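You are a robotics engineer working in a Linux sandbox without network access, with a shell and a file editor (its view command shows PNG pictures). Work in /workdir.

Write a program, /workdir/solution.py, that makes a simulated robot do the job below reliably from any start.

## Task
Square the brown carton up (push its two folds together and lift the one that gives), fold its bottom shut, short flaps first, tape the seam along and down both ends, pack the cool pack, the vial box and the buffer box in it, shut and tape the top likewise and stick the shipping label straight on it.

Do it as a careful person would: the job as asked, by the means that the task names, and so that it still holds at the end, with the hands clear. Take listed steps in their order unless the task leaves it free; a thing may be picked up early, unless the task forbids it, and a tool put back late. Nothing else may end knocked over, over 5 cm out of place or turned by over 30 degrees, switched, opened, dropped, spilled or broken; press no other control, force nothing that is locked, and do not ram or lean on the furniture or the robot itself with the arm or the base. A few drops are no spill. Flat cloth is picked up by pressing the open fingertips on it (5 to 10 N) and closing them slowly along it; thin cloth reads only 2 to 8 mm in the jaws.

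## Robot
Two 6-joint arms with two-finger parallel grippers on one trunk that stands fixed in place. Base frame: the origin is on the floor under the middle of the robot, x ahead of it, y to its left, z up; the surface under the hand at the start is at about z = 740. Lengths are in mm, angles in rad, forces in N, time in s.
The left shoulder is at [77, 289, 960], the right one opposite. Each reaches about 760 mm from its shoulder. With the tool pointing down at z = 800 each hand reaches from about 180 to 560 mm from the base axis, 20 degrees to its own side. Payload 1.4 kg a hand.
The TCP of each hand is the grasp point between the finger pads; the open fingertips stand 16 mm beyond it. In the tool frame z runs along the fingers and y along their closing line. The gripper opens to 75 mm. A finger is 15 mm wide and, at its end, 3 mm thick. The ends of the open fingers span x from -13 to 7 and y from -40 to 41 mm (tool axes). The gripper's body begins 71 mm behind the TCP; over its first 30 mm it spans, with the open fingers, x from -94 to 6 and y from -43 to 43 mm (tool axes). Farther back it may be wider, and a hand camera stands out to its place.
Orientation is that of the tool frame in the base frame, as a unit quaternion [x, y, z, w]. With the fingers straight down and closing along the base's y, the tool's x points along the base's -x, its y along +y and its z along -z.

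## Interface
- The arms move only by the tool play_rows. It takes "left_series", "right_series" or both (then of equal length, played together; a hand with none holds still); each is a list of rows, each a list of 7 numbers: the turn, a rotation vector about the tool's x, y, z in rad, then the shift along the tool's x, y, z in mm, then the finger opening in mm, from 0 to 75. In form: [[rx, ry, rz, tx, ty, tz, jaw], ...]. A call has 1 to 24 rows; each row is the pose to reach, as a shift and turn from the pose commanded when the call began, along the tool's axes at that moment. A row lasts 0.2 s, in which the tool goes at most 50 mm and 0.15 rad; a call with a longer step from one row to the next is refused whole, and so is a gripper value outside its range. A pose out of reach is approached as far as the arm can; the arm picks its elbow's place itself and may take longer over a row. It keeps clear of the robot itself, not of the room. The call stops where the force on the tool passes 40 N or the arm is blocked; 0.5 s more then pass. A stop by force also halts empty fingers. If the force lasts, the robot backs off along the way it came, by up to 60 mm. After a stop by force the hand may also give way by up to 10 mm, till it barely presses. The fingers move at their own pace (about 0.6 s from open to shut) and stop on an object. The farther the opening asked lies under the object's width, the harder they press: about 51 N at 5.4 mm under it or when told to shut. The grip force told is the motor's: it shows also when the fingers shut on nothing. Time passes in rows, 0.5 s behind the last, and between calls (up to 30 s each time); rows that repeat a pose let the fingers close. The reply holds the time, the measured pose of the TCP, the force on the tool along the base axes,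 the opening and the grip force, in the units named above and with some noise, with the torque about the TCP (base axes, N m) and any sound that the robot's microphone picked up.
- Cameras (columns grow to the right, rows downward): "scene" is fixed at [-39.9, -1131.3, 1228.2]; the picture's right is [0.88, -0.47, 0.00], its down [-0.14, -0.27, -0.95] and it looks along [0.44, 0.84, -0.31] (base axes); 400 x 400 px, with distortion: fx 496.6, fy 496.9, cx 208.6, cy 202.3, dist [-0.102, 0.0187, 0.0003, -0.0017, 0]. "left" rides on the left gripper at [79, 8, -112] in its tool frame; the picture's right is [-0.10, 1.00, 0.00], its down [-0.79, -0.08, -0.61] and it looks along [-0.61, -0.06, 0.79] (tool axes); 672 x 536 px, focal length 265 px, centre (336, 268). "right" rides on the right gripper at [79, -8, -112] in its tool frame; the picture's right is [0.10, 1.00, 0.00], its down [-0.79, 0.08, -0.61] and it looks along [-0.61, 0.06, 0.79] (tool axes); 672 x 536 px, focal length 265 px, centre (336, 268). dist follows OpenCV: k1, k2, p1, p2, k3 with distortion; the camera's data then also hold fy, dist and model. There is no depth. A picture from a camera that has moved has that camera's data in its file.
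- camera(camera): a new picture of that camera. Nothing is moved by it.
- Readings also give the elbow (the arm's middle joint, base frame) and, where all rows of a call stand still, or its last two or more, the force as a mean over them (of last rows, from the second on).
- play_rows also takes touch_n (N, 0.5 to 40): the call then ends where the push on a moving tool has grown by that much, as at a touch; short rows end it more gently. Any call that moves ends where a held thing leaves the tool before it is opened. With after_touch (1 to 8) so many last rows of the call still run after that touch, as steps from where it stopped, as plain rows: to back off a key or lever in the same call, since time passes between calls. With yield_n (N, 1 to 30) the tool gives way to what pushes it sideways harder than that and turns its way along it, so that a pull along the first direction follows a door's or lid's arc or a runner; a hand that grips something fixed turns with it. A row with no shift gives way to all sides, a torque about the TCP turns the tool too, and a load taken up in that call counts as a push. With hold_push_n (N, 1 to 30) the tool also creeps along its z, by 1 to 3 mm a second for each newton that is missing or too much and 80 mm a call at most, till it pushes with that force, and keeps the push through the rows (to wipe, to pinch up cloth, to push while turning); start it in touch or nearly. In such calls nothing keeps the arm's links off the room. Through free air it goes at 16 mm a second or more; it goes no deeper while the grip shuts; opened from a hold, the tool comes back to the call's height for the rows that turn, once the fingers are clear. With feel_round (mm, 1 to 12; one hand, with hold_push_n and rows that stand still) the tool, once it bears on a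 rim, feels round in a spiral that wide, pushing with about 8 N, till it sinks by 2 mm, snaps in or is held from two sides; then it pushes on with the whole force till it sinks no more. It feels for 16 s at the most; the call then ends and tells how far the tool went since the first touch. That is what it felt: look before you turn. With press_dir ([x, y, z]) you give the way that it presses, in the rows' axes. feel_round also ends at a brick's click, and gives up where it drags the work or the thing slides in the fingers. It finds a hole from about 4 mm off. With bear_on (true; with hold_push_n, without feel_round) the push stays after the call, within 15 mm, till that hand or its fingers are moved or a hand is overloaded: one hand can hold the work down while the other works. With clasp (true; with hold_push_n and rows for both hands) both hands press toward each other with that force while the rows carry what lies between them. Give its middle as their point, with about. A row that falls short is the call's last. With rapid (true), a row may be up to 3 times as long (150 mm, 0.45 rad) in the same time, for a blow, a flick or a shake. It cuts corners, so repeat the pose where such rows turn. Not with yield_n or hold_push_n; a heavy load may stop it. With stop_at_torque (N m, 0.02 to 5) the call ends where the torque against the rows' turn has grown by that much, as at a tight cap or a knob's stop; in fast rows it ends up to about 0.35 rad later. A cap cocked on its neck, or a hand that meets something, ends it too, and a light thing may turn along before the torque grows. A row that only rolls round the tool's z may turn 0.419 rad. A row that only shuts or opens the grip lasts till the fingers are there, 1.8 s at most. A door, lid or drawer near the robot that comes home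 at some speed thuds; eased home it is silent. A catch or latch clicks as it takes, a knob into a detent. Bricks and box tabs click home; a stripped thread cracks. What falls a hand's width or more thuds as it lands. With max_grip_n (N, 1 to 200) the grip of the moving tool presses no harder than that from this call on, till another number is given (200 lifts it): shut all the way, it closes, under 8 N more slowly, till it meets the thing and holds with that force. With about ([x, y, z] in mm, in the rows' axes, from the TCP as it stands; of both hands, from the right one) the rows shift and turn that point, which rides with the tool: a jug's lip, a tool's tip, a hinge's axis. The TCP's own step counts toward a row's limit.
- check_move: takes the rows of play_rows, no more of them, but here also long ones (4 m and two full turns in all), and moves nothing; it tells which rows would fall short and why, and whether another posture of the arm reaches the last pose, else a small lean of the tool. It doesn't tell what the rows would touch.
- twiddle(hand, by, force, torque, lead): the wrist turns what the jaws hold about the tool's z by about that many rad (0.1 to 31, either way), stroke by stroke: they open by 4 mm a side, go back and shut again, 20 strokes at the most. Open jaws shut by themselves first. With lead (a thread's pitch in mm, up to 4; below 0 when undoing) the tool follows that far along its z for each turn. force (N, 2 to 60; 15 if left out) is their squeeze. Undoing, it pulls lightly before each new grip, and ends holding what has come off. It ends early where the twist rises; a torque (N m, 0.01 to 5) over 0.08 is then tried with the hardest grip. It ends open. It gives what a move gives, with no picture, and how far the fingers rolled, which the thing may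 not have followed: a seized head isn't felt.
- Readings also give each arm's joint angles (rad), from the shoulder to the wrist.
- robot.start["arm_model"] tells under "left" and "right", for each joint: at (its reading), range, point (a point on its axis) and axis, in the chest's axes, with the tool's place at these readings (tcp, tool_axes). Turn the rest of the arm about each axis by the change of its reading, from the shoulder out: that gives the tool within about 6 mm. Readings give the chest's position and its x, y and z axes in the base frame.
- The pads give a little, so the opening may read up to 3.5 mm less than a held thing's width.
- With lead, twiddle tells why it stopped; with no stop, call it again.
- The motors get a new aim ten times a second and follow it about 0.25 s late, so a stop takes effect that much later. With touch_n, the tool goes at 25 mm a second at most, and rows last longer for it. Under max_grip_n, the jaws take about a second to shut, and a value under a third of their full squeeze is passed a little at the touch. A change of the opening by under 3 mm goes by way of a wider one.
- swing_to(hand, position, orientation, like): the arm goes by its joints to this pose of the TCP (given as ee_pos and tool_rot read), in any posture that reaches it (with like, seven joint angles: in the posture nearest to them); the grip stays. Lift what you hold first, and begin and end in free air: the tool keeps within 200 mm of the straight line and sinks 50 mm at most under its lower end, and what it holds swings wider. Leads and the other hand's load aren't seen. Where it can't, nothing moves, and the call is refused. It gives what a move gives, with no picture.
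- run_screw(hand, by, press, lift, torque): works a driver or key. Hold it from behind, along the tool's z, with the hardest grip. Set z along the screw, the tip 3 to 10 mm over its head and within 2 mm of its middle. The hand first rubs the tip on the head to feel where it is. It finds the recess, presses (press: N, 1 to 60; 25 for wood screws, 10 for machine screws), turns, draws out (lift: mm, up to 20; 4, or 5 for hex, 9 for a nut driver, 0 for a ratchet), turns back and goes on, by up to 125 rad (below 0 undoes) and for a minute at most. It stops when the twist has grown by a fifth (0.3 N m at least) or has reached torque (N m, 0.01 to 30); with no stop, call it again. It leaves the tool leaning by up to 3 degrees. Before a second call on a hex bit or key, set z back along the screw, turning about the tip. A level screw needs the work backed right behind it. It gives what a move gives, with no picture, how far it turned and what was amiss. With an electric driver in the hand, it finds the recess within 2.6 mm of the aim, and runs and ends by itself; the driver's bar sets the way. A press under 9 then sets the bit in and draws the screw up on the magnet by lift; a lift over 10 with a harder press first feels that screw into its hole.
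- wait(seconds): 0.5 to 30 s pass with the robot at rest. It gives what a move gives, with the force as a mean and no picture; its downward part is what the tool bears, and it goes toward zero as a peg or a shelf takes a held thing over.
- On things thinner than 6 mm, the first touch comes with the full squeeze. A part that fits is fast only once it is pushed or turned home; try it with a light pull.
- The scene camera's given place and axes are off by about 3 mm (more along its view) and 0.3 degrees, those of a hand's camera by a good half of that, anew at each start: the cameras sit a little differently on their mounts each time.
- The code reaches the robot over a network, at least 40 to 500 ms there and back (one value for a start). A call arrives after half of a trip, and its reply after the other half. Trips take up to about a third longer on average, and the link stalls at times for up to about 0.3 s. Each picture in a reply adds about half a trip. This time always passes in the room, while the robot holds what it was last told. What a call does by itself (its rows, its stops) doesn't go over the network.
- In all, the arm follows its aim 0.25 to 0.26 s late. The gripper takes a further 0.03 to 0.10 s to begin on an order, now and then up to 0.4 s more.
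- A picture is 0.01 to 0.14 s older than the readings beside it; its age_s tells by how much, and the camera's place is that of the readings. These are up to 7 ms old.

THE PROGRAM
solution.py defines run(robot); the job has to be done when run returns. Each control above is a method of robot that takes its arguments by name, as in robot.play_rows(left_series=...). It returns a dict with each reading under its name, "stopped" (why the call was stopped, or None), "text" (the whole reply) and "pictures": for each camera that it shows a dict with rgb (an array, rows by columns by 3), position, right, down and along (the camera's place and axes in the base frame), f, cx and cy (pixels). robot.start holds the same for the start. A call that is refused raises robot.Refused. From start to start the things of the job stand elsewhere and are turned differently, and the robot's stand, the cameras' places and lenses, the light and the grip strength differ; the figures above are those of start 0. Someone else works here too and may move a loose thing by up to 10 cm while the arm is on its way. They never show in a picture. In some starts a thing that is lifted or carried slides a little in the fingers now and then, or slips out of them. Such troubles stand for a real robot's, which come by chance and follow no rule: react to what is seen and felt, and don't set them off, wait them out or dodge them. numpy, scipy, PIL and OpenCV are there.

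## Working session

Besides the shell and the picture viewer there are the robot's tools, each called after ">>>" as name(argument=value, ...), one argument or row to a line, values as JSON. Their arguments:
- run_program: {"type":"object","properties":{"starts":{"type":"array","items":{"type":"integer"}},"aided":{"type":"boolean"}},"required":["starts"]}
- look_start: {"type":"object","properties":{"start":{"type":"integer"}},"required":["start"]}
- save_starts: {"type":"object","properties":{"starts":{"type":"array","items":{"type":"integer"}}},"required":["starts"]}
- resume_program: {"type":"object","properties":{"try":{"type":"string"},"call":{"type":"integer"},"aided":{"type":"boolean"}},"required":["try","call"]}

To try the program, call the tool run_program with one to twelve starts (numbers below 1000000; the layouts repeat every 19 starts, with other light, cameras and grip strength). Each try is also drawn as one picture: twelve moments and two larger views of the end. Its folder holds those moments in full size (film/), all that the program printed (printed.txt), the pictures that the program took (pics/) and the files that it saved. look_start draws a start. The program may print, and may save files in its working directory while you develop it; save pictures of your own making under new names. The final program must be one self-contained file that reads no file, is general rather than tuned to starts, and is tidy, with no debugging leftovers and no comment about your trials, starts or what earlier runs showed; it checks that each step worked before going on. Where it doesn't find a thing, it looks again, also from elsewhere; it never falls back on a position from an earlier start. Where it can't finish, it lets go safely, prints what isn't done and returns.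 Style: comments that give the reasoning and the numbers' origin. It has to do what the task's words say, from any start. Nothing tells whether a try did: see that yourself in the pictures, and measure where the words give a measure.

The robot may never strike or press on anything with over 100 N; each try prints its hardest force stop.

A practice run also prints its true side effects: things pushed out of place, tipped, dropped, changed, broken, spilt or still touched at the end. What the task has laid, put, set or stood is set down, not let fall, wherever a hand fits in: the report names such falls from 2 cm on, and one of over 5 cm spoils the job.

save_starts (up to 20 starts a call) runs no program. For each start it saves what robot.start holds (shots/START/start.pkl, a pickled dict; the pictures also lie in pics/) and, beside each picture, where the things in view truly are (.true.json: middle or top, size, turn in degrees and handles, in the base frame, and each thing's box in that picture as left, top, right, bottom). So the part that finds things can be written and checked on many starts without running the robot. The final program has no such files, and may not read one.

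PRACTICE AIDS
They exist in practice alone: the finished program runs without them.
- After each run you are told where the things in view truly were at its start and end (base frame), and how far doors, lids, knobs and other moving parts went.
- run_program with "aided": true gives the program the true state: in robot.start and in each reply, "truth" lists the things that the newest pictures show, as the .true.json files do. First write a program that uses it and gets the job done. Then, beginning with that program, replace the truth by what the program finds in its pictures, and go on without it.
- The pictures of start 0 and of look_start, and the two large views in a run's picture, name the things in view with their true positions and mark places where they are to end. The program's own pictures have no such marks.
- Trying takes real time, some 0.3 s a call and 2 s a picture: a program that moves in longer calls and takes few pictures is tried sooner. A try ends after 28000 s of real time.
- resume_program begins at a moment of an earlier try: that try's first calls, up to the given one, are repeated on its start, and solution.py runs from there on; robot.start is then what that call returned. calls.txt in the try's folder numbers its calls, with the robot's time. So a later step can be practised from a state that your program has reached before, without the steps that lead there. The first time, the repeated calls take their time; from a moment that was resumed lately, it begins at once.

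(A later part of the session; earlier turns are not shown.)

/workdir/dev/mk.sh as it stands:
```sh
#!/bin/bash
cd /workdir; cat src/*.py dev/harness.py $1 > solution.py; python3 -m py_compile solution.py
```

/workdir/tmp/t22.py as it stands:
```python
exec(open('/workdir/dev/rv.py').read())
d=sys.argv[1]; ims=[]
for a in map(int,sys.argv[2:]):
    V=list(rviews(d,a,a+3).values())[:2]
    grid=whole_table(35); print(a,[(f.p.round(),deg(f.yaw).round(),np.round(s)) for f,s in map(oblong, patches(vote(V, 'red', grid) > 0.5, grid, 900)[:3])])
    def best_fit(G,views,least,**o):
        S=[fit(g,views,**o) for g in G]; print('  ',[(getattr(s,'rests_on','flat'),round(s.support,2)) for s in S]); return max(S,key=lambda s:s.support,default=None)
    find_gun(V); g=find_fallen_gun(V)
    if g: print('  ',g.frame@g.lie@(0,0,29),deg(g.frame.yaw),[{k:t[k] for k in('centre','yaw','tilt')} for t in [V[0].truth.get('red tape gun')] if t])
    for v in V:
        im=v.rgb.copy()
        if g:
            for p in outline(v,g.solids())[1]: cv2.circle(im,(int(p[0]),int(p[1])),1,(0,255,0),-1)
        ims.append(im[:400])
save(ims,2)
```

```bash
cd /workdir && cat src/j_tape.py src/k_packing.py && sed -n 50,62p src/m_plan.py
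```

```text
# -------------------------------------------------------------------- taping

# Grips on the gun's handle. The wrist reaches the one for taping only once the gun lies turned
# to the left, so the other one carries it to such a station and home again.
CARRY, GRIP = Pose((-76, -18, 28), DOWN), Pose((-38, -18, 28), axes(-Z, X))
GUN_JAW = 60.0
ROLLER_RADIUS = 11.5
WALL = -(LONG + BOARD + ROLLER_RADIUS)      # the roller's middle while it touches the right end wall


def gun_frame(lid, y, z):
    """The gun upright in the seam's plane, leaning 5 degrees to the right, with its roller at y, z of the lid."""
    turn = rx(rad(5)) @ np.column_stack([-Z, -Y, -X])
    return lid @ Pose(vec(0, y, z) - turn @ Gun.ROLLER, turn)


def take_gun(body, grip):
    if not any(pick(body, Gun.name, body.right, grip, GUN_JAW) for _ in range(4)):
        raise Failed('the tape gun cannot be taken')


def carry_gun(body, frame):
    take_gun(body, CARRY)
    put(body, body.right, frame, GUN_JAW)


def gauge_gun(body):
    """Measures by its hub how far the gun has slid in the fingers."""
    right, level = body.right, Pose((0, 0, TABLE))
    view, gun = snap_view(body, right), Gun(level)
    view.pose = level @ right.grasp.inv() @ right.errors.mount()
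    gun.spread[:4] = 12, 1, 0.01, 8
    if fit(gun, [view], (60, 40, 24, 16, 10, 6, 4)).support > 0.4:
        right.hold(right.thing, right.grasp @ level.inv() @ gun.frame)
    check_hold(right)


def hold_down(body):
    """Lays the left hand's fingers across the seam of the shut carton."""
    left, B = body.left, hinge_frame(body.things['carton'])
    travel(body, {left: left.eased(flap_pose(left, B, 90, 48) + (0, 60, 15))}, 0)
    confirm(body, 'carton', left)
    body.move({left: [flap_pose(left, B, 90, off) for off in (33, 15)]}, 20)
    body.settle(left)
    body.press({left: (FLAP_POINT['left'], [(flap_pose(left, B, 90, off), -force * Z)
                                            for off, force in ((9, 0), (5, 1), (3, 4), (3, 10), (3, 16))])})


def tape_half(body):
    """With the left hand on the lid: rolls tape up the right end wall and along the seam to 30 mm
    beyond its middle, tears it off there and lays the gun down again."""
    left, right = body.both
    lid, on_lid = body.things['carton'].lid, left.meant
    take_gun(body, GRIP)
    station = right.thing.frame

    def at(y, z):
        return right.carrying(gun_frame(lid, y, z))

    def roll(rows, held=False):
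        plans = {right: (right.grasp @ Gun.ROLLER, [(at(y, z), lid.R @ (0, along, up)) for y, z, along, up in rows])}
        if held:    # 24 N on the lid keep the carton from sliding or tipping under the roller's 7.5 N
            plans[left] = FLAP_POINT['left'], [(on_lid, lid.R @ (0, -0.4 * row[2], -24)) for row in rows]
        body.press(plans)

    def on_top(ys):
        return [(y, ROLLER_RADIUS, 1, -8) for y in ys]

    def roller():
        return lid.inv() @ right.pose @ right.grasp @ Gun.ROLLER

    body.move({right: [right.eased(right.meant + 40 * Z), at(-260, 40)]}, 25)
    gauge_gun(body)
    body.move({right: [at(-165, -20), at(WALL - 14, -52)]}, 25)
    body.settle(right, within=2)
    roll([(WALL - off, -52, force, 0) for off, force in ((8, 0), (2, 0.5), (0, 3), (0, 7), (0, 7.5))]
         + [(WALL, z, 7.5, 1.5) for z in np.r_[np.linspace(-46, -12, 6), -12]], held=True)
    # The roller cannot climb over the edge under pressure, so it goes round that in the air, against
    # the tape's pull of about 1 N. It lands well on the long flaps, which end 6 mm short of the wall.
    wall = np.clip(roller()[1], WALL - 3, WALL + 8)
    body.heard.clear()
    roll([(wall + y, z, along, 1) for y, z, along in ((0, -12, 3), (-3, -9, 0), (-5, 0, 0), (-5, 10, 0), (-4, 19, 0), (-2, 21, 0))], held=True)
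    body.settle(right, within=3, tries=2)
    roll([(wall + y, z, 1, 0.5) for y, z in ((5, 21), (13, 21), (21, 20), (26, 18))], held=True)
    body.settle(right, within=3, tries=1)
    roll([(wall + 26, z, 1, -force) for z, force in ((14, 0), (ROLLER_RADIUS, 1), (ROLLER_RADIUS, 4), (ROLLER_RADIUS, 7))]
         + on_top([wall + 26]), held=True)
    if roller()[2] < -8 or 'snap' in str(body.heard):
        raise Failed('the roller has not come over the edge')
    roll(on_top(np.linspace(wall + 31, -45, 9)))
    body.press({left: (FLAP_POINT['left'], [(on_lid + up * Z, -force * Z) for up, force in ((0, 16), (0, 8), (2, 1), (10, 0), (28, 0))])})
    body.move({left: [left.eased(on_lid + (-18, 90, 62))]})
    roll(on_top(np.linspace(-39, 30, 12)))
    # Lifting the gun and taking it back draws the tape over the blade.
    roll([(30, z, 0, -force) for z, force in ((ROLLER_RADIUS, 4), (12, 0), (25, 0), (45, 0))])
    body.move({right: [at(-140, 70), at(-260, 60), right.eased(right.carrying(station) + 110 * Z)]}, 25)
    put(body, right, station, GUN_JAW)


def tail_shows(wall, views):
    """How much redder the middle of an end wall is than its sides: bare card in the shade
    comes too near to the tape's own colour."""
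    grid, contrasts = plane(wall, (-56, 8), (57, 36)), [0]
    for view in views:
        colours, seen = view.sample(view.rgb, grid)
        if seen.mean() > 0.9 and (wall.inv() @ view.pose.p)[2] > 40:
            redness = np.median(np.log((colours[..., 0] + 4.0) / (colours[..., 2] + 4.0)), axis=1)
            contrasts.append(np.median(redness[21:36]) - np.median(np.r_[redness[:10], redness[-10:]]))
    return max(contrasts)


def taped_halves(box, views):
    """For the left and the right half: whether tape lies on both sides of the seam all along it,
    and down the end wall. The tape is 48 mm wide."""
    halves = []
    for turn in (0, np.pi):
        lid = box.lid @ Pose(R=rz(turn))
        seam = vote(views, 'tape', plane(lid, (-14, 4), (14, 100))).reshape(2, 7, 4, 12).mean(axis=(1, 3))
        halves.append(seam.min() > 0.6 and tail_shows(lid @ Pose((0, LONG + BOARD, 0), rx(-np.pi / 2)), views) > 0.08)
    return halves


def in_place(box, place):
    return abs(box.frame.yaw) < rad(7) and np.linalg.norm(box.frame.p - place) < 20


def align(body, place):
    """Brings the carton square to the robot and to its place, if it stands too far off."""
    for _ in range(4):
        box = body.things['carton']
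        if in_place(box, place):
            return
        steer(body, place, -box.frame.yaw, *END_WALLS)
        measure(body, body.things['carton'])
    raise Failed('the carton cannot be brought to its place')


def seal(body, place, packed):
    """Shuts and tapes the upper end. The gun reaches the right end only, so the carton is turned
    round between the halves. Over an empty carton the short flaps are bent so far that they
    stay level; over a packed one they have to be held."""
    bent = False
    for _ in range(12):
        box, views = measure(body, body.things['carton'])
        left, right = taped_halves(box, views)
        if left or right:
            box.x[5:] = SHUT
        long_open = box.x[7:].max() < rad(25)
        if left and right:
            return
        if right and abs(box.frame.yaw) < rad(15) and np.linalg.norm(box.frame.p - place) < 35:
            steer(body, place, rad(120) - box.frame.yaw, *LONG_WALLS)
        elif not in_place(box, place):
            steer(body, place, -box.frame.yaw, *END_WALLS)
        elif left:
            hold_down(body)
            tape_half(body)
        elif long_open and (not bent or box.x[5:7].min() < rad(25)):
            fold_short_flaps(body, 103 if packed else 152)
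            bent = True
        else:
            fold_long_flaps(body, packed and long_open)
            tape_half(body)
    raise Failed('the tape does not hold')


# ------------------------------------------------------------------- packing

# For each item, in the order of packing: its place across and along the carton and the height of
# its underside; the degrees by which the wrist leans toward the robot and outward, so that the
# hand's roots pass the flaps; and the fingertips' height over the item's underside. The cool
# pack and the vial box go side by side, and the buffer box on the vial box.
BERTHS = {'cool pack': (41, -2, 7, 21, 0, 11), 'vial box': (-29, -7, 8, -12, 4, 26), 'buffer box': (-26, -2, 47, -10, 0, 16)}
ITEM_FORCE = 25     # N: ample for these weights, and it does not crush a card box
HAUL_JAW = 22.0


def item_jaw(item):
    return min(OPEN, item.width + 20)


def hand_gap(things, pose, jaw):
    return gap_to(things, placed(pose, hand_balls(jaw)))


def item_grips(body, item, things, leans=(0,)):
    """The grips across an item that are in reach and free of these things, the best first. Only
    an upright one fits into the carton; one that leans along the item (degrees) reaches more."""
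    options = []
    for arm, turn, lean in itertools.product(body.both, (0, np.pi), leans):
        grip = Pose((0, 0, BERTHS[item.name][5] + TIP[2]), rz(turn) @ ry(rad(lean)) @ axes(-Z, X))
        pose = item.frame @ grip
        room = min(arm.room(pose), arm.room(pose + 15 * Z))
        if room > 0.06 and min(hand_gap(things, pose + up * Z, item_jaw(item)) for up in (0, 25, 60)) > 4:
            if gap_to([TABLE_TOP, *things], arm_balls(arm, arm.joints(pose), item_jaw(item))[4:]) > 4:
                options.append((room - 0.015 * abs(lean), arm, grip))
    return [option[1:] for option in sorted(options, key=lambda option: -option[0])]


def others(body, *names):
    return [thing for name, thing in body.things.items() if name not in names]


def haul_poses(body, item, shift):
    """The nearer hand's poses that slide an item by a shift, with both tips on its top."""
    arm = min(body.both, key=lambda arm: np.linalg.norm(item.frame.p + shift / 2 - arm_base(arm.hand)))
    places = [item.frame.p + item.size[2] * Z + t * shift for t in np.linspace(0, 1, int(np.linalg.norm(shift) / 8) + 3)]
    farthest = max(places, key=lambda place: np.linalg.norm(place - arm_base(arm.hand)))
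    facing = rz(np.arctan2(*(farthest - arm_base(arm.hand))[1::-1])) @ leaning(0, 10)
    turn = arm.eased(Pose(farthest + 30 * Z, facing), 0.2).R
    return arm, [pointing(Pose(), place, turn, vec(-3 + 9 * min(1, 4 * abs(turn[2, 0])), 0, 16)) for place in places]


def haul_way(body, ground, item, things):
    """The shortest free shift that brings an item to where a hand can grip it, or None."""
    rim = item.balls()
    allowed = min(4, gap_to(things, placed(item.frame, rim)) - 2)
    for far, turn in itertools.product(range(30, 200, 15), rad(np.arange(0, 360, 15))):
        way = rz(turn) @ X
        frames = [item.frame + step * way for step in range(0, far + 1, 15)]
        if (ground.gap(placed(frames[-1], rim)) > 5 and gap_to(things, np.vstack([placed(frame, rim) for frame in frames])) > allowed
                and all(item_grips(body, item.moved(frame), things) for frame in frames[-2:])):
            arm, poses = haul_poses(body, item, far * way)
            if all(arm.room(pose) > 0.05 and hand_gap(things, pose, HAUL_JAW) > 4 for pose in (poses[0], poses[-1])):
                return far * way
    return None


def haul(body, ground, name):
    """Slides an item that no hand can grip to where one can. Returns whether there was a way."""
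    item = body.things[name]
    shift = haul_way(body, ground, item, others(body, name))
    if shift is None:
        return False
    arm, poses = haul_poses(body, item, shift)
    slide(body, name, {arm: poses}, 4, 2, HAUL_JAW)
    body.things[name] = item.moved(item.frame + shift)
    refind(body, name, look_round(body, item.frame.p + shift, 280, [arm]), body.both)
    return True


def lay_in(body, arm):
    """Lowers the held item into the carton, leaning the wrist as it goes down, and lets go."""
    box, item = body.things['carton'], arm.thing
    x, y, floor, tilt, lean, _ = BERTHS[item.name]
    # The camera is to stand out to the arm's own side, over the short flap.
    spin = rz(arm.side * np.pi / 2 * np.sign(arm.grasp.R[0, 0]))

    def at(share, height):
        turn = ry(-rad(tilt * share)) @ rx(-arm.side * rad(lean * share))
        edge = item.width / 2 * abs(turn[2, 0])
        return arm.eased(arm.carrying(box.frame @ Pose((x * share, y * arm.side, height + edge), turn @ spin)), 0.12)

    travel(body, {arm: at(0, 205)})
    check_hold(arm)
    confirm(body, 'carton', arm)
    body.move({arm: [at(0, 170), at(0, 145), at(0.3, 125)]}, 20)
    body.settle(arm)
    body.move({arm: [at(0.8, floor + 55), at(1, floor + 35), at(1, floor + 8), at(1, floor)]}, 8)
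    if (arm.pose.p - arm.meant.p)[2] > 11:      # it has caught on its neighbour's edge: slide it off that
        body.move({arm: [at(1, floor + 12), at(1, floor + 12) + box.frame.R @ (10 * np.sign(x), 0, 0), at(1.1, floor), at(1, floor)]}, 4)
    out = [at(1, floor + 30), at(0.7, floor + 55), at(0.2, 125)], [at(0, 150), at(0, 200)]
    check_hold(arm)
    arm.hold()
    body.fingers(arm, min(OPEN, arm.width + 7), 4, max_grip_n=200)
    body.move({arm: [arm.meant + 6 * Z]})
    if arm.width > arm.jaw + 1.5:       # it has turned and wedged itself between the fingers
        body.fingers(arm, OPEN, 4)
    body.move({arm: out[0]}, 12)
    body.move({arm: out[1]}, 25)


def seen_inside(body, name, arm):
    """Looks into the carton for an item's colour, and once more from elsewhere, since a glare can
    wash that out. The least areas (mm²) allow for the white print on the other items."""
    colour, least_area = {'cool pack': ('blue', 1000), 'vial box': ('white', 3500), 'buffer box': ('yellow', 200)}[name]
    box = body.things['carton']
    top = plane(box.frame + (BERTHS[name][2] + ITEMS[name][0][2]) * Z, (-SHORT, -LONG), (SHORT, LONG))
    return any(4 * (vote(look(body, {arm: (box.middle.p, box.frame @ (x, y * arm.side, 370))}), colour, top) > 0.5).sum() > least_area
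               for x, y in ((-15, 30), (25, 110)))
    def __init__(self, body, ground):
        self.ground, fixed = ground, [body.things['label'], body.things['leaflet']]

        def freedom(zone, near_side):
            return min(gap_to(fixed, zone), ground.gap(near_side[None]), 14)

        zone = work_zone(body)
        shift = max((vec(x, y, 0) for x in range(-20, 21, 5) for y in range(-20, 21, 5)), key=lambda shift: freedom(
            zone + np.r_[shift, 0], PLACES['stilts'].p + shift - SHORT * X) - 0.2 * np.linalg.norm(shift))
        self.places = {stance: frame + shift for stance, frame in PLACES.items()}
        best = self.places['lying']
        local = placed(best.inv(), squaring_zone(body, best))
```

```bash
cd /workdir && cat src/b_room.py dev/harness.py dev/rv.py
```

```text
# ----------------------------------------------------------------- clearance

def finger_corners(jaw, side):
    """A finger is a pyramid: 16 x 3 mm at its end, 96 x 33 mm at its root, 82 mm farther back."""
    return np.array([(x, side * (jaw / 2 + y), z) for z, back, thick in ((16, -10, 3), (-66, -90, 33))
                     for x in (back, 6) for y in (0, thick)], float)


def corners(low, high):
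    return np.array(list(itertools.product(*zip(low, high))), float)


def balls_along(a, b, radius):
    count = int(np.linalg.norm(b - a) / 30) + 2
    return np.append(a, radius) + np.arange(count)[:, None] * np.append(b - a, 0) / (count - 1)


@functools.lru_cache(maxsize=100)
def hand_balls(jaw):
    """Balls (x, y, z, radius) in the tool frame that cover fingers, rails, housing and camera."""
    ends = np.vstack([finger_corners(jaw, side).reshape(2, 4, 3).transpose(1, 0, 2) for side in (-1, 1)])
    rails = [balls_along(vec(x, -40, -78), vec(x, 40, -78), 12) for x in (-80, -42, -4)]
    return np.vstack([balls_along(tip, root, 1) for tip, root in ends] + rails + [
        balls_along(vec(-44, 0, -110), vec(-44, 0, -175), 35), balls_along(vec(0, 0, -135), vec(55, 0, -135), 13),
        [(84, 0, -122, 31)]])


def placed(pose, balls):
    return np.hstack([pose @ balls[:, :3], balls[:, 3:]])


def link_balls(hand, q):
    """Balls that cover the upper arm, the forearm, the wrist and the motor that stands out of it."""
    (shoulder, elbow, pitch, wrist), _ = chain(hand, q)
    plane = rz(-SIDE[hand] * q[0])
    knee = pitch - 245 * (plane @ ry(q[1] + q[2]))[:, 2]
    motor = wrist - 60 * (plane @ ry(q[1:4].sum()))[:, 0]
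    return np.vstack([balls_along(shoulder, elbow, 42), balls_along(elbow, knee, 45), balls_along(knee, pitch, 36),
                      balls_along(pitch, wrist, 40), [(*motor, 36)]])


def arm_balls(arm, q, jaw=None):
    """The arm at these readings, with what it holds."""
    hand = np.vstack([hand_balls(arm.jaw if jaw is None else jaw), arm.held])
    return np.vstack([placed(arm.errors.foot(), link_balls(arm.hand, q)), placed(arm.tool(q), hand)])


def ball_gap(a, b):
    return (cdist(a[:, :3], b[:, :3]) - a[:, 3:] - b[:, 3]).min()


class Block:
    """An obstacle between two corners given in its own frame, widened in x and y by a rounded rim."""

    def __init__(self, frame, low, high, rim=0.0):
        self.frame, self.low, self.high, self.rim = frame, vec(*low), vec(*high), rim

    def gaps(self, balls):
        def joined(a, b):       # the signed distance from a corner, given those from its two faces
            return np.hypot(np.maximum(a, 0), np.maximum(b, 0)) + np.minimum(np.maximum(a, b), 0)
        points = (balls[:, :3] - self.frame.p) @ self.frame.R
        x, y, z = np.maximum(self.low - points, points - self.high).T
        return joined(joined(x, y) - self.rim, z) - balls[:, 3]

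    def gap(self, balls):
        return self.gaps(balls).min()

    def balls(self):
        """Points along its lower and upper edges."""
        ring = np.array([self.low, (self.high[0], *self.low[1:]), (*self.high[:2], self.low[2]), (self.low[0], self.high[1], self.low[2])])
        points = []
        for k, (a, b) in enumerate(zip(ring, np.roll(ring, -1, axis=0))):
            out = rz(k * np.pi / 2) @ -Y * self.rim
            points += list(np.linspace(a, b, int(np.linalg.norm(b - a) / 22) + 2) + out)
            points += [b + rz(turn) @ out for turn in rad((22, 45, 68)) if self.rim]
        points = np.vstack([points, np.array(points) + Z * (self.high[2] - self.low[2])])
        return np.c_[self.frame @ points, np.zeros(len(points))]


TABLE_TOP = Block(Pose(), (140, -2000, 0), (2000, 2000, TABLE))
# The robot's body and the arms' feet, as far out as check_move refuses to go.
TRUNK = [Block(Pose(), (-100, -440, 0), (165, 440, 872))] + [Block(Pose(), (60, y, 0), (60, y, 1000), 60) for y in (-300, 300)]
# Till the table has been surveyed: things up to 90 mm high anywhere, and a leaflet that leans
# back by 28 degrees from a line 520 mm ahead.
UNSEEN = {'things': Block(Pose(), (140, -2000, 0), (2000, 2000, TABLE + 90)),
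          'leaflet': Block(Pose((520, 0, TABLE), ry(rad(28))), (0, -2000, -100), (500, 2000, 330))}


def gap_to(things, balls):
    return min((thing.gap(balls) for thing in things), default=1000.0)


def guarded_balls(hand, q):
    """The arm as the robot's guard sees it: by its readings, and with the fingers open."""
    return np.vstack([link_balls(hand, q), placed(forward(hand, q), hand_balls(OPEN))])


def trunk_gap(hand, q):
    return gap_to(TRUNK, guarded_balls(hand, q)[10:])


def arms_gap(joints):
    """The gap (mm) between the arms at these readings ({arm: q}). The guard stops them at 22 mm or less."""
    return ball_gap(*[np.vstack([guarded_balls(arm.hand, q), placed(arm.tool(q), arm.held)]) for arm, q in joints.items()])


def clearance(body, arm, q, jaw=None, alone=False):
    """The least gap (mm) to the table, the things on it, the robot's body and, unless alone, its other arm."""
    other = body.arms[OTHER[arm.hand]]
    return min(gap_to([TABLE_TOP, *body.things.values()], arm_balls(arm, q, jaw)[4:]), trunk_gap(arm.hand, q),
               1000 if alone else arms_gap({arm: q, other: other.goal}) - 22)


def rest_pose(hand):
    return Pose((330, 420 * SIDE[hand], 1020), ry(-rad(28)) @ DOWN)


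def route(body, arm, pose, jaw=None, margin=20.0):
    """Joint rows to a pose through free air: direct, or by way of raised poses. Near its ends
    the way may be as tight as the ends themselves."""
    start, end = arm.goal, arm.reach(pose)
    jaw = max(arm.jaw, jaw or 0)

    def raised(q, rise):
        return arm.joints(arm.eased(arm.tool(q) + rise * Z))

    def ways():
        yield []
        for rise in (50, 110, 190):
            yield from ([raised(end, rise)], [raised(start, rise)], [raised(start, rise), raised(end, rise)])
        rest = arm.joints(rest_pose(arm.hand))
        yield from ([rest], [raised(start, 100), rest, raised(end, 100)])

    tight = [clearance(body, arm, q, jaw) - 3 for q in (start, end)]
    best = -np.inf, None
    for way in ways():
        if all(joint_room(q) > 0.02 for q in way):
            stops = [start] + way + [end]
            path = np.vstack([np.linspace(a, b, int(np.abs(b - a).max() / 0.1) + 2)[1:] for a, b in zip(stops, stops[1:])])
            spare = min(clearance(body, arm, q, jaw)
                        - min(margin, tight[0] + 40 * np.abs(q - start).max(), tight[1] + 40 * np.abs(q - end).max())
                        for q in path)
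            best = max(best, (spare, path), key=lambda option: option[0])
            if spare >= 0:
                break
    if best[0] < -0.75 * margin:
        raise Failed(f'the {arm.hand} arm finds no free way to {np.round(pose.p)}')
    return list(best[1])


def travel(body, poses, jaw=None):
    """Takes hands through free air to poses ({arm: pose}): together where their ways keep apart,
    else in turn. An idle arm that is in the way goes to its rest."""
    def play(paths, jaw):
        for arm in paths:
            arm.trim = np.zeros(6)
        body.play(paths, None if jaw is None else {arm: jaw for arm in paths}, {arm: np.zeros(6) for arm in paths})

    def free_route(arm):
        other = body.arms[OTHER[arm.hand]]
        try:
            rows = route(body, arm, poses[arm], jaw)
        except Failed:
            return None
        return rows if arms_gap({arm: rows[-1], other: other.goal}) > 30 else None

    paths = {arm: free_route(arm) for arm in poses}
    if len(poses) == 2 and all(paths.values()) and all(
            arms_gap({arm: rows[round(t * (len(rows) - 1))] for arm, rows in paths.items()}) > 40 for t in np.linspace(0.05, 1, 15)):
        return play(paths, jaw)
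    first, *second = sorted(poses, key=lambda arm: not paths[arm])
    other = body.arms[OTHER[first.hand]]
    if not paths[first] and not other.busy:
        play({other: route(body, other, rest_pose(other.hand))}, None)
    play({first: paths[first] or route(body, first, poses[first], jaw)}, jaw)
    if second:
        play({other: route(body, other, poses[other], jaw)}, jaw)


def rest(body, *arms):
    travel(body, {arm: rest_pose(arm.hand) for arm in arms})


# ================================================================ DEV HARNESS
import pickle, os, sys, time, glob, types, traceback
cv2.setNumThreads(1)
np.set_printoptions(precision=1,suppress=True,linewidth=200)
_m=sys.modules['sol']=types.ModuleType('sol')
for _k,_v in list(globals().items()):
    if isinstance(_v,type) and _v.__module__==Pose.__module__ and _k!='Pose' and _v.__module__!='builtins' or _k in('Shape','Flat','Box','Item','Gun','Label','Block','Ground','Plan','Arm','ArmErrors','View'): _v.__module__='sol'; setattr(_m,_k,_v)
Pose.__module__='sol'; _m.Pose=Pose
D=types.SimpleNamespace(n=0,t=0,truth={},fresh={},views=[],states={},step=0,body=None,plan=None,log=None,depth=0,calls=[],stop=None,cap=1000)
def note(*a):
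    if D.log: print(f'#{D.n} t{D.t:.0f}','  '*D.depth,*a,file=D.log,flush=True)
class Spy:
    def __init__(s,robot): s.r=robot; s.start=robot.start; s.Refused=robot.Refused; s.see(robot.start)
    def see(s,r):
        D.t=r.get('t',D.t)
        for t in r.get('truth') or []: D.truth[t['name']]=t; D.fresh[t['name']]=D.n
        if 'left_joint angles' in r: D.key=(round(r['t'],1),*r['left_joint angles'])
        else: D.key=None
    def __getattr__(s,name):
        def f(**k):
            if D.n>D.cap: raise SystemExit
            r=getattr(s.r,name)(**k); D.n+=1; s.see(r)
            if name!='camera':
                D.calls.append((D.n,{a:b for a,b in r.items() if a not in('pictures','truth','text')},{a.hand:(a.goal.copy(),a.push.copy()) for a in D.body.both}))
                if r.get('heard'): note('heard',r['heard'])
                if r.get('stopped'): note('STOPPED',r['stopped'])
            return r
        return f
def keep():
    b=D.body
    if D.key and D.plan and not any(a.push.any() for a in b.both):
        D.states[D.key]=pickle.dumps(dict(n=D.n,step=D.step,arms=b.arms,things=b.things,plan={k:v for k,v in vars(D.plan).items() if k not in('ground','zone')},truth=D.truth))
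def dump():
    pickle.dump(D.states,open('states.pkl','wb')); pickle.dump(D.views,open('views.pkl','wb')); pickle.dump(D.calls,open('calls.pkl','wb'))
    if D.plan: pickle.dump((D.plan.ground.room.astype(np.float16),D.plan.zone),open('plan.pkl','wb'))
def tpose(t,z=None): return Pose((*t['centre'][:2],t['centre'][2] if z is None else z),rz(rad(t.get('yaw',0))))
def flat_truth(T):
    if 'brown carton' in T: t=T['brown carton']; return Pose((*t['centre'][:2],TABLE),rz(rad(t['yaw']+90)))
    for k,off in (('left',35),('back',-150),('right',-185)):
        w=T.get(f'brown carton {k} wall')
        if w: Q=rz(np.arctan2(-w['axis'][1],-w['axis'][0])); return Pose(vec(*w['centre'][:2],TABLE)-Q@(0,off,0),Q)
def off(s,T=None):
    T=T or D.truth
    if s is None: return 'none'
    o='%s %.1f° s%.2f'%(s.frame.p[:2],deg(s.frame.yaw),s.support)
    try:
        if isinstance(s,Box):
            o=s.stance+' '+o+' sk %.1f fl %s'%(deg(s.x[4]),deg(s.x[5:]).round())
            l,r=(vec(*T[f'brown carton {k} wall']['centre']) for k in('left','right')); d=l-r
            o+=' | err %s %.1f° walls %s'%(s.middle.p-(l+r)/2,deg(wrap(s.frame.yaw-np.arctan2(d[1],d[0])+np.pi/2,np.pi)),T['brown carton left wall']['now'])
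            for e in('bottom','top'): o+=' '+e[0]+' '+','.join('%d'%T[f'brown carton {k} {e} flap']['now'] for k in('left','right','front','back'))
            return o
        if isinstance(s,Flat): F,per=flat_truth(T),2*np.pi
        elif isinstance(s,Gun): F,per=tpose(T['red tape gun']),2*np.pi
        elif isinstance(s,Label): F,per=tpose(T['shipping label'])@Pose(R=rz(np.pi/2)),np.pi
        else: F,per=tpose(T[s.name]),np.pi
        return o+' | err %s %.1f°'%(s.frame.p[:2]-F.p[:2],deg(wrap(s.frame.yaw-F.yaw,per)))
    except (KeyError,AttributeError): return o
def brief(x):
    if isinstance(x,Arm): return x.hand
    if isinstance(x,Pose): return '%s@%.0f'%(x.p.round(),deg(x.yaw))
    if isinstance(x,Shape): return off(x)
    if isinstance(x,(str,bool,int,float,np.bool_)): return str(x)
    if isinstance(x,np.ndarray) and x.size<8: return str(x)
    if isinstance(x,tuple) and x and isinstance(x[0],Shape): return off(x[0])
    return ''
def traced(name,args=True,save=False):
    f=globals()[name]
    def g(*a,**k):
        if save: keep()
        if args: note('>',name,*[brief(x) for x in a if not isinstance(x,Shape)])
        if D.stop==name: raise SystemExit
        D.depth+=1; n=D.n
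        try: r=f(*a,**k)
        finally: D.depth-=1
        if isinstance(r,list): note('=',name,*r)
        elif brief(r): note('=',name,*([] if args else [x for x in a if isinstance(x,str)]+[f'(from {n})']),brief(r))
        return r
    globals()[name]=g
for _k in 'pick put haul drag push_folds_together raise_walls bend_again clasp steer fold_short_flaps fold_long_flaps hold_down tape_half lay_in peel stick smooth search let_go review'.split(): traced(_k,save=True)
for _k in 'refind measure taped_halves seen_inside stuck_label'.split(): traced(_k,False,True)
_gauge=gauge_gun
def gauge_gun(b):
    g=b.right.grasp; _gauge(b); t=D.truth.get('red tape gun')
    note('gauge',(g.inv()@b.right.grasp).p,t and ((b.right.pose@b.right.grasp).inv()@t['centre']-(0,0,29),t['tilt']),b.right.width)
_stays=stays; _fit=fit
def stays(body,name,*arms):
    global fit
    t=body.things[name]; o=[]
    def fit(*a,**k):
        s=_fit(*a,**k); o.append('s%.2f %s'%(s.support,(s.frame.p-t.frame.p)[:2])); return s
    try: r=_stays(body,name,*arms)
    finally: fit=_fit
    note('confirm' if r else 'MOVED',name,*o,'||',off(t).split('|')[-1][:26]); return r
_settle=Body.settle
def _set(b,*arms,**k):
    r=b.right
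    if r.thing and r.thing.name=='tape gun' and b.left.push.any():
        f=lambda:b.things['carton'].lid.inv()@r.pose@r.grasp@Gun.ROLLER
        p=f(); _settle(b,*arms,**k); note('roller',p,'>',f())
    else: _settle(b,*arms,**k)
Body.settle=_set
_snap=snap_view
def snap_view(body,arm):
    v=_snap(body,arm); D.views.append(dict(n=D.n,hand=arm.hand,f=v.f,q=v.q,lean=v.lean,weight=v.weight,hidden=cv2.imencode('.png',np.uint8(v.hidden))[1],x=arm.errors.x,white=arm.white,truth={k:t for k,t in D.truth.items() if D.fresh.get(k)==D.n},things=pickle.dumps(body.things))); return v
_attempt=attempt
def attempt(body,step,*a):
    def traced_step(*a):
        try: return step(*a)
        except (Failed,body.robot.Refused) as e: note('FAILED',e,' < '.join(f'{f.name}:{f.lineno}' for f in traceback.extract_tb(e.__traceback__)[::-1] if f.name not in('g','traced_step'))); raise
    D.step=step.__name__; note('STEP',D.step); keep()
    if D.stop==D.step: raise SystemExit
    r=_attempt(body,traced_step,*a)
    if D.step=='survey' and r[0]:
        D.plan=r[1]; note('places',D.plan.places['stilts'].p,brief(D.plan.places['flat']))
        for k,s in body.things.items():
            if isinstance(s,Shape): note(k,off(s))
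    dump(); return r
_run=run; _Body=Body; _survey=survey
def resume(robot,body):
    for f in sorted(glob.glob('/workdir/runs/*/states.pkl'),key=os.path.getmtime,reverse=True):
        try: S=pickle.load(open(f,'rb'))
        except Exception: continue
        if D.key in S: break
    else: raise RuntimeError('no state')
    S=pickle.loads(S[D.key]); D.n=S['n']; D.truth=S['truth']|D.truth
    for h,a in body.arms.items(): vars(a).update(vars(S['arms'][h]))
    body.things=S['things']; plan=Plan.__new__(Plan); vars(plan).update(S['plan']); plan.ground=Ground.__new__(Ground); plan.ground.grid=whole_table()
    room,plan.zone=pickle.load(open(f.replace('states','plan'),'rb')); plan.ground.room=room.astype(np.float32); D.plan=plan
    return S['step']
def run(robot):
    global Body,survey
    D.log=open('log.txt','w'); spy=Spy(robot); t0=time.time(); body=D.body=_Body(spy); Body=lambda r:body
    try:
        if D.t>0:
            step=resume(robot,body); names=[s.__name__ for _,s in STEPS]
            if 'custom' in globals(): return custom(body,D.plan)
            del STEPS[:names.index(step) if step in names else len(names)]
            def survey(*a): return D.plan
        _run(spy)
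    except SystemExit: print('dev stop')
    except Exception: traceback.print_exc(); note(traceback.format_exc())
    finally: keep(); dump(); import resource; note('end real %.0f cpu %.0f rss %.0f'%(time.time()-t0,time.process_time(),resource.getrusage(0).ru_maxrss/1e3))
exec(open('/workdir/dev/data.py').read())
def rviews(d,a=0,b=99999):
    """views of a run by call number"""
    S=pickle.load(open(f'/workdir/runs/{d}/views.pkl','rb'))
    files=[f for f in sorted(glob.glob(f'/workdir/runs/{d}/pics/*.png'),key=lambda f:int(os.path.basename(f).split('_')[0])) if '/000_' not in f]
    files=files[len(files)-len(S):] if len(files)>=len(S) else None
    out={}
    for s,f in zip(S,files):
        if a<=s['n']<=b:
            assert s['hand'] in f
            arm=Arm.__new__(Arm); arm.hand=s['hand']; arm.side=SIDE[arm.hand]; arm.errors=ArmErrors(arm.hand); arm.errors.x=s['x']; arm.white=s['white']
            v=View.__new__(View); v.arm=arm; v.rgb=np.array(Image.open(f).convert('RGB')); v.f=s['f']; v.q=s['q']; v.lean=s['lean']; v.weight=s['weight']; v.tones={}
            v.hidden=cv2.imdecode(s['hidden'],0)>0; v.update(); v.truth=s['truth']; v.things=pickle.loads(s['things']); v.n=s['n']; out[s['n']]=v
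    return out
def true_box(T,stance):
    l,r=(vec(*T[f'brown carton {k} wall']['centre']) for k in('left','right')); d=l-r
    yaw=wrap(np.arctan2(d[1],d[0])-np.pi/2,np.pi); m=(l+r)/2
    return Box(Pose((*m[:2],TABLE),rz(yaw)),stance)
def rstate(d,n):
    S=[pickle.loads(s) for s in pickle.load(open(f'/workdir/runs/{d}/states.pkl','rb')).values()]
    s=min(S,key=lambda s:abs(s['n']-n)); b=Body.__new__(Body); b.arms=s['arms']; b.both=b.left,b.right=tuple(b.arms.values()); b.things=s['things']; b.heard=[]
    return b,s
def synth(b,arm,pose):
    v=View.__new__(View); v.arm=arm; v.f=265.; v.q=arm.joints(pose); v.lean=np.zeros(6); v.weight=arm.weight(v.q); v.update(); arm.width=75; v.hidden=v.robot_mask(b); return v
def info(v,shape):
    solids=shape.solids(); blend,pixels,normals=outline(v,solids); count=len(shape.x)
    if not len(pixels): return np.zeros((count,count)),0
    points=blend@np.vstack(solids); local=(points-v.pose.p)@v.pose.R
    bp=np.c_[normals,-(normals*local[:,:2]).sum(axis=1)/local[:,2]]@v.pose.R.T*v.f/local[:,2:]
    S=np.c_[(bp*(blend@shape.slopes())).sum(axis=2).T,np.cross(bp,points-v.pose.p)/1000,-bp]
    B=S.T@S*0.1
    sh=np.linalg.solve(B[count:,count:]+np.diag([1/36]*3+[1/4]*3),B[count:,:count]).T
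    return B[:count,:count]-sh@B[count:,:count],len(pixels)
```

```bash
cd /workdir && cat src/c_sight.py && cat dev/sub.py && cat dev/dry.py && dev/mk.sh && python3 tmp/t22.py 076_start1 337 341 392
```

```text
# ------------------------------------------------------------------ pictures

WIDE, HIGH = 672, 536
CENTRE = vec(WIDE - 1, HIGH - 1) / 2


def least(*images):
    return functools.reduce(np.minimum, images)


# Colours as r = log(red / green), b = log(blue / green) and v = log(green), less those of the
# bare table in the same camera, which takes out the light's cast. Cardboard is at r, b =
# (0.18, -0.22), tape (0.38, -0.65), the gun's red (1.0, 0), the cool pack (-0.55, 0.52), the
# buffer box (0.08, -0.6), the vial box's stripe (0.3, 0.65), white and grey (-0.03, 0.08).
COLOURS = {
    'card': (lambda r, b, v: least((r - b - 0.1) / 0.2, (b + 4 * r + 0.05) / 0.3, (0.1 - b) / 0.2), (1, 0, -1)),
    'tape': (lambda r, b, v: least((r - b - 0.42) / 0.2, (-b - 0.2) / 0.15, (r - 0.15) / 0.1), (1, 0, -1.5)),
    'red': (lambda r, b, v: least((r + 0.7 * b - 0.15) / 0.3, (r - b - 0.1) / 0.3), (0.5, -1, 0.5)),
    'red or tape': (lambda r, b, v: np.maximum(COLOURS['red'][0](r, b, v), COLOURS['tape'][0](r, b, v)), (1, -0.6, -0.4)),
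    'blue': (lambda r, b, v: least((b - r - 0.3) / 0.4, (-r - 0.05) / 0.2), (-1, 0, 1)),
    'yellow': (lambda r, b, v: least((-b - 0.2) / 0.2, (-b - 3 * r - 0.02) / 0.15), (-1, 2, -1)),
    'yellow or dark': (lambda r, b, v: np.maximum(least((-b - 0.2) / 0.2, (-b - 3 * r - 0.02) / 0.15),
                                                  least((-v - 0.9) / 0.3, (0.15 - r) / 0.1, (r + 0.25) / 0.1)), (0, 0, -1)),
    'purple': (lambda r, b, v: least((b - 0.22) / 0.2, (r - 0.02) / 0.1), (0.5, -1, 0.5)),
    'white': (lambda r, b, v: least((b - r - 0.02) / 0.07, (r + 0.25) / 0.1), (-1, 0, 1)),
    'paper': (lambda r, b, v: least((b - r - 0.02) / 0.07, (v + 0.8) / 0.4), (-0.6, 0, 1)),
    'table': (lambda r, b, v: least((0.09 - np.abs(r - b - 0.02)) / 0.04, (v + 1.3) / 0.3), (1, 0, -1)),
    'smooth': (lambda r, b, v: (0.035 - cv2.dilate(np.abs(cv2.GaussianBlur(v, (0, 0), 1) - cv2.GaussianBlur(v, (0, 0), 3)),
                                                   np.ones((9, 9)))) / 0.015, (0, 0, 0)),
}


class View:
    """A hand camera's picture. Its pose is worked out from the arm's readings anew each time,
    so that it gains from a later calibration."""

    def __init__(self, body, arm, picture):
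        self.arm, self.rgb, self.f = arm, np.asarray(picture['rgb']), float(picture['f'])
        u, _, v = np.linalg.svd(np.column_stack([picture['right'], picture['down'], picture['along']]))
        self.q = inverse(arm.hand, Pose(picture['position'], u @ v) @ MOUNT[arm.hand].inv())
        self.lean, self.weight = arm.lean.copy(), arm.weight(self.q)
        self.tones = {}
        self.update()
        self.hidden = self.robot_mask(body)

    def update(self):
        self.tool = self.arm.errors.tool(self.q, self.lean, self.weight)
        self.pose = self.tool @ self.arm.errors.mount()

    def project(self, points, pose=None):
        pose = pose or self.pose
        local = (points - pose.p) @ pose.R
        return local[..., :2] / np.maximum(local[..., 2:], 5) * self.f + CENTRE

    def depth(self, points):
        return (points - self.pose.p) @ self.pose.R[:, 2]

    def rays(self, pixels):
        return unit(np.c_[(pixels - CENTRE) / self.f, np.ones(len(pixels))])

    def robot_mask(self, body):
        mask = np.zeros((HIGH, WIDE), np.uint8)
        jaw = self.arm.width
        parts = [finger_corners(jaw, -1), finger_corners(jaw, 1), corners((-94, -45, -101), (3, 45, -72))]
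        parts += [corners((-92, -jaw / 2 - 26, -78), (0, jaw / 2 + 26, -68)), corners((-80, -34, -160), (-6, 34, -100))]
        if isinstance(self.arm.thing, Item):
            parts += [self.arm.grasp @ part for part in self.arm.thing.parts()]
        for part in parts:
            cv2.fillConvexPoly(mask, cv2.convexHull(self.project(self.tool @ part).astype(np.int32)), 1)
        other = body.arms[OTHER[self.arm.hand]]
        balls = np.vstack([arm_balls(other, other.q), link_balls(self.arm.hand, self.q)[:-5]])
        balls = balls[self.depth(balls[:, :3]) > balls[:, 3] + 20]
        for ball, (u, v) in zip(balls, self.project(balls[:, :3])):
            size = self.f * max(ball[3], 14) * np.linalg.norm(ball[:3] - self.pose.p) / self.depth(ball[:3]) ** 2
            cv2.circle(mask, (int(u), int(v)), int(size), 1, -1)
        return cv2.dilate(mask, np.ones((9, 9))) > 0

    def tone(self, name):
        """Two images of a colour: how sure each pixel is to have it (0 to 255), and a contrast that
        is linear in the light, so that its steepest fall lies truly on the outline."""
        if name not in self.tones:
            if len(self.tones) > 2:
                self.tones.clear()      # to spare memory
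            red, green, blue = (cv2.GaussianBlur(np.float32(plane), (0, 0), 0.7) / float(white) + float(6 / white)
                                for plane, white in zip(cv2.split(self.rgb), self.arm.white))
            sure, mix = COLOURS[name]
            self.tones[name] = (np.uint8(255 * np.clip(sure(np.log(red / green), np.log(blue / green), np.log(green)), 0, 1)),
                                np.int16(2000 * (mix[0] * red + mix[1] * green + mix[2] * blue)))
        return self.tones[name]

    def sample(self, image, grid):
        """The image's values at the points of a plane's grid, and whether each of them is in sight."""
        local = self.pose.R.T @ np.column_stack([grid[0, 1] - grid[0, 0], grid[1, 0] - grid[0, 0], grid[0, 0] - self.pose.p])
        lens, size = np.array([[self.f, 0, CENTRE[0]], [0, self.f, CENTRE[1]], [0, 0, 1]]), grid.shape[1::-1]
        values, free = (cv2.warpPerspective(source, lens @ local, size, flags=cv2.WARP_INVERSE_MAP | cv2.INTER_LINEAR)
                        for source in (image, np.uint8(~self.hidden)))
        return values, (free > 0) & (np.add.outer(np.arange(size[1]) * local[2, 1] + local[2, 2], np.arange(size[0]) * local[2, 0]) > 20)


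def snap_view(body, arm):
    return View(body, arm, body.robot.camera(camera=arm.hand)['pictures'][arm.hand])


def aimed(arm, eye, target, roll=0.0, pixel=(336, 140)):
    """The tool pose with the camera at `eye` and the target at a pixel that the fingers leave free."""
    mount = arm.errors.mount()
    ray = mount.R @ unit((pixel[0] - 336, pixel[1] - 268, 265))
    sight = unit(np.subtract(target, eye))
    R = rot(sight * roll) @ axes(sight, -Z - 0.2 * X) @ axes(ray, X).T
    return Pose(eye - R @ mount.p, R)


def survey_poses(body, arm):
    """Views of the middle and of this arm's side of the table, with the joints spread as far
    as can be, since the calibration learns each joint's error from its changes."""
    chance = np.random.default_rng(0)
    chosen = []
    spots = [(420, -20)] * 6 + [(500, 60)] * 3 + [(440, 220)] * 2 + [(470, 360)] * 3 + [(380, 500)] * 2
    for x, y in spots:
        target, options = vec(x, y * SIDE[arm.hand], TABLE), []
        while len(options) < 14:
            eye = target + chance.uniform((-250, -280, 200), (60, 280, 360))
            pose = aimed(arm, eye, target, chance.uniform(-2, 2), chance.uniform((290, 110), (380, 170)))
            q = arm.joints(pose)
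            # With the upper arm leaning far back, the elbow would meet the robot's own body.
            if joint_room(q) > 0.2 and q[1] > -0.6 and clearance(body, arm, q, OPEN) > 30:
                options.append((min([np.linalg.norm(q - other) for other, _ in chosen], default=0), q, pose))
        chosen.append(max(options, key=lambda option: option[0])[1:])
    tour, here = [], arm.goal
    while chosen:
        here, pose = chosen.pop(int(np.argmin([np.abs(q - here).max() for q, _ in chosen])))
        tour.append(pose)
    return tour


def plane(frame, low, high, step=2.0):
    """A grid of points in a frame's xy plane."""
    x, y = np.meshgrid(np.arange(low[0], high[0], step), np.arange(low[1], high[1], step), indexing='ij')
    return frame @ np.dstack([x, y, np.zeros_like(x)])


def whole_table(height=0.0):
    return plane(Pose((0, 0, TABLE + height)), (130, -760), (800, 720))


def vote(views, colour, grid):
    """At each point of a grid, the share of the views that show the colour there (0 where none
    sees it). Near views count more."""
    total, count = np.zeros((2,) + grid.shape[:2], np.float32)
    for view in views:
        sure, seen = view.sample(view.tone(colour)[0], grid)
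        down, along = (np.float32(((line - view.pose.p) ** 2).sum(axis=1)) for line in (grid[:, 0], grid[0]))
        weight = seen / np.add.outer(down - down[0], along)
        total, count = total + sure * weight, count + weight
    return total / 255 / np.maximum(count, 1e-12)


def balance(arm, views):
    """Takes the table's colour in this camera from the brightest of what lies before the robot."""
    grid = plane(Pose((0, 0, TABLE)), (280, -500), (520, 280), 6)
    samples = [view.sample(view.rgb, grid) for view in views if view.arm is arm]
    light = np.vstack([colours[seen] for colours, seen in samples]) + 6.0
    low, high = np.percentile(light[:, 2], (65, 92))
    light = light[(light[:, 2] >= low) & (light[:, 2] <= high)]
    arm.white = np.median(light / light[:, 1:2], axis=0) * np.median(light[:, 1])
def sub(f,a,b):
    f='/workdir/'+f; s=open(f).read(); assert s.count(a)==1,(f,a,s.count(a)); open(f,'w').write(s.replace(a,b))
"""dry.py LAYOUTS: the whole job on an ideal robot with ideal sight"""
exec(open('/workdir/dev/data.py').read())
import __main__
class Fake:
    class Refused(Exception): pass
    def __init__(s,start):
        s.d={k:v for k,v in start.items() if k not in('pictures','call','truth')}; s.d['stopped']=None; s.d['text']=''; s.start=dict(s.d); s.d['t']=0
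        s.P={h:forward(h,np.delete(s.d[h+'_joint angles'],2)) for h in SIDE}; s.low=9
    def put(s,h,P):
        q=inverse(h,P); assert joint_room(q)>-0.01,(h,P.p); s.P[h]=P; s.d[h+'_joint angles']=np.insert(q,2,0).tolist()
        if joint_room(q)<.03: note('tight',h,P.p,'%.3f'%joint_room(q))
    def play_rows(s,**k):
        Q={}
        for h in SIDE:
            rows=k.get(h+'_series')
            if rows is None: continue
            assert 1<=len(rows)<=24; P0=last=s.P[h]
            for r in rows:
                P=P0@Pose(r[3:6],rot(r[:3])); g=last.gap(P); assert g[0]<=50 and g[1]<=.15 and 0<=r[6]<=75,(g,r); s.put(h,P); last=P
                if trunk_gap(h,inverse(h,P))<8: note('TRUNK',h,P.p,'%.0f'%trunk_gap(h,inverse(h,P)))
                Q.setdefault(h,[]).append(inverse(h,P))
            a=D.body.arms[h]; near=[t for t in D.body.things.values() if hasattr(t,'width') and t.gap(np.r_[last.p-12*Z,0][None])<12]
            s.d[h+'_width']=max(rows[-1][6],a.thing.width if a.thing else near[0].width if near else 0); m=len(rows)
        g=min(ball_gap(*[guarded_balls(h,Q[h][i] if h in Q else inverse(h,s.P[h])) for h in SIDE]) for i in range(m))
        if g<22: note('ARMS %.0f'%g)
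        s.d['t']+=.2*m+.8; return dict(s.d)
    def wait(s,seconds): s.d['t']+=seconds; return dict(s.d)
    def swing_to(s,hand,position,orientation,like=None): s.put(hand,Pose(position,Rotation.from_quat(orientation).as_matrix())); return dict(s.d)
def snap_view(b,a): return None
def nearest(*a): return []
def refind(b,name,*a): return b.things[name]
def measure(b,*g):
    b.things['carton']=box=g[0]; view_box(b,[a for a in b.both if not a.busy]); box.x[2]=wrap(box.x[2],np.pi); return box,[]
def gauge_gun(b): pass
def stays(*a): return True
def seen_inside(b,name,arm):
    box=b.things['carton']; assert look(b,{arm:(box.middle.p,box.frame@(-15,30*arm.side,370))}); return True
tapes=iter([(0,0),(0,0),(0,1),(0,0),(1,0),(1,1)]*2)
def taped_halves(b,v): return next(tapes)
labels=iter([0,1,1])
def stuck_label(b): box=measure(b,b.things['carton'])[0]; return box.lid@Pose((LABEL_X,0,0),rz(np.pi/2)) if next(labels) else None
_pft=push_folds_together
def push_folds_together(b,F):
    try: _pft(b,F)
    except Failed as e:
        if 'give' not in str(e): raise
    return LEFT_FOLD
def dump(): pass
def keep(): pass
ims=[]
exec(open('/workdir/tmp/draw.py').read())
for n in map(int,sys.argv[1:]):
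    x,S,lf,g=pickle.load(open(f'/workdir/tmp/W_{n}.pkl','rb')); start=pickle.load(open(f'/workdir/runs/{RUNS[n]}_start{n}/log.pkl','rb'))[0]
    for k in ITEMS: S[k]=Item(S[k].frame,k)
    tapes=iter([(0,0),(0,0),(0,1),(0,0),(1,0),(1,1)]*2); labels=iter([0,1,1]); im=ground_image(g); t0=time.time()
    def survey(b,*a):
        for h in x: b.arms[h].errors.x=x[h].copy()
        b.things={{'flat':'carton','gun':'tape gun'}.get(k,k):s for k,s in S.items()}|{'leaflet':lf or UNSEEN['leaflet']}
        for k,s in b.things.items(): drawthing(im,k,s,1)
        rest(b,*b.both); return Plan(b,g)
    _mr=make_room
    def make_room(b,p):
        _mr(b,p)
        for k,s in b.things.items(): drawthing(im,k,s,3)
        for q in px(p.zone[p.zone[:,2]-p.zone[:,3]<TABLE+45,:3]): im[q[1],q[0]]=(0,160,0)
        if os.environ.get('ROOM'): raise SystemExit
    D.n=0; D.log=open(f'/workdir/tmp/dry_{n}.txt','w'); spy=Spy(Fake(start)); body=D.body=_Body(spy); Body=lambda r:body
    print(n,end=' ',flush=True)
    try: _run(spy)
    except SystemExit: pass
    make_room=_mr; print('   sim %.0f calls %d cpu %.0f'%(D.t,D.n,time.time()-t0),D.plan.places['stilts'].p); cv2.putText(im,str(n),(5,20),0,.7,(0,0,0),2); ims.append(im)
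save(ims,min(3,len(ims)),f=os.environ.get('OUT','/workdir/tmp/m.png'),scale=.75)
337 [(array([ 391., -676.,  740.]), np.float64(41.0), array([119.,  64.])), (array([ 387., -578.,  740.]), np.float64(90.0), array([88., 42.]))]
   [('flat', np.float64(0.29))]
   [('roll', np.float64(0.12)), ('roll', np.float64(0.18)), ('roller', np.float64(0.12)), ('roller', np.float64(0.14)), ('hub', np.float64(0.11)), ('hub', np.float64(0.17))]
   [ 397.  -682.6  788.9] -84.61111956801167 [{'centre': [387.0, -599.0, 789.0], 'yaw': 82.0, 'tilt': 90}]
341 [(array([ 397., -687.,  740.]), np.float64(67.0), array([105.,  69.])), (array([ 383., -576.,  740.]), np.float64(90.0), array([84., 34.]))]
   [('flat', np.float64(0.3))]
   [('roll', np.float64(0.11)), ('roll', np.float64(0.21)), ('roller', np.float64(0.09)), ('roller', np.float64(0.16)), ('hub', np.float64(0.08)), ('hub', np.float64(0.15))]
   [ 386.4 -683.4  788.9] -90.76482071458986 [{'centre': [387.0, -599.0, 789.0], 'yaw': 82.0, 'tilt': 90}]
392 [(array([ 405., -692.,  740.]), np.float64(69.0), array([95., 74.])), (array([ 385., -584.,  740.]), np.float64(98.0), array([91., 38.]))]
   [('flat', np.float64(0.28))]
   [('roll', np.float64(0.09)), ('roll', np.float64(0.2)), ('roller', np.float64(0.08)), ('roller', np.float64(0.2)), ('hub', np.float64(0.09)), ('hub', np.float64(0.14))]
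   [ 403.8 -677.9  785.9] -79.74340914979862 [{'centre': [388.0, -602.0, 789.0], 'yaw': 86.0, 'tilt': 90}]
```

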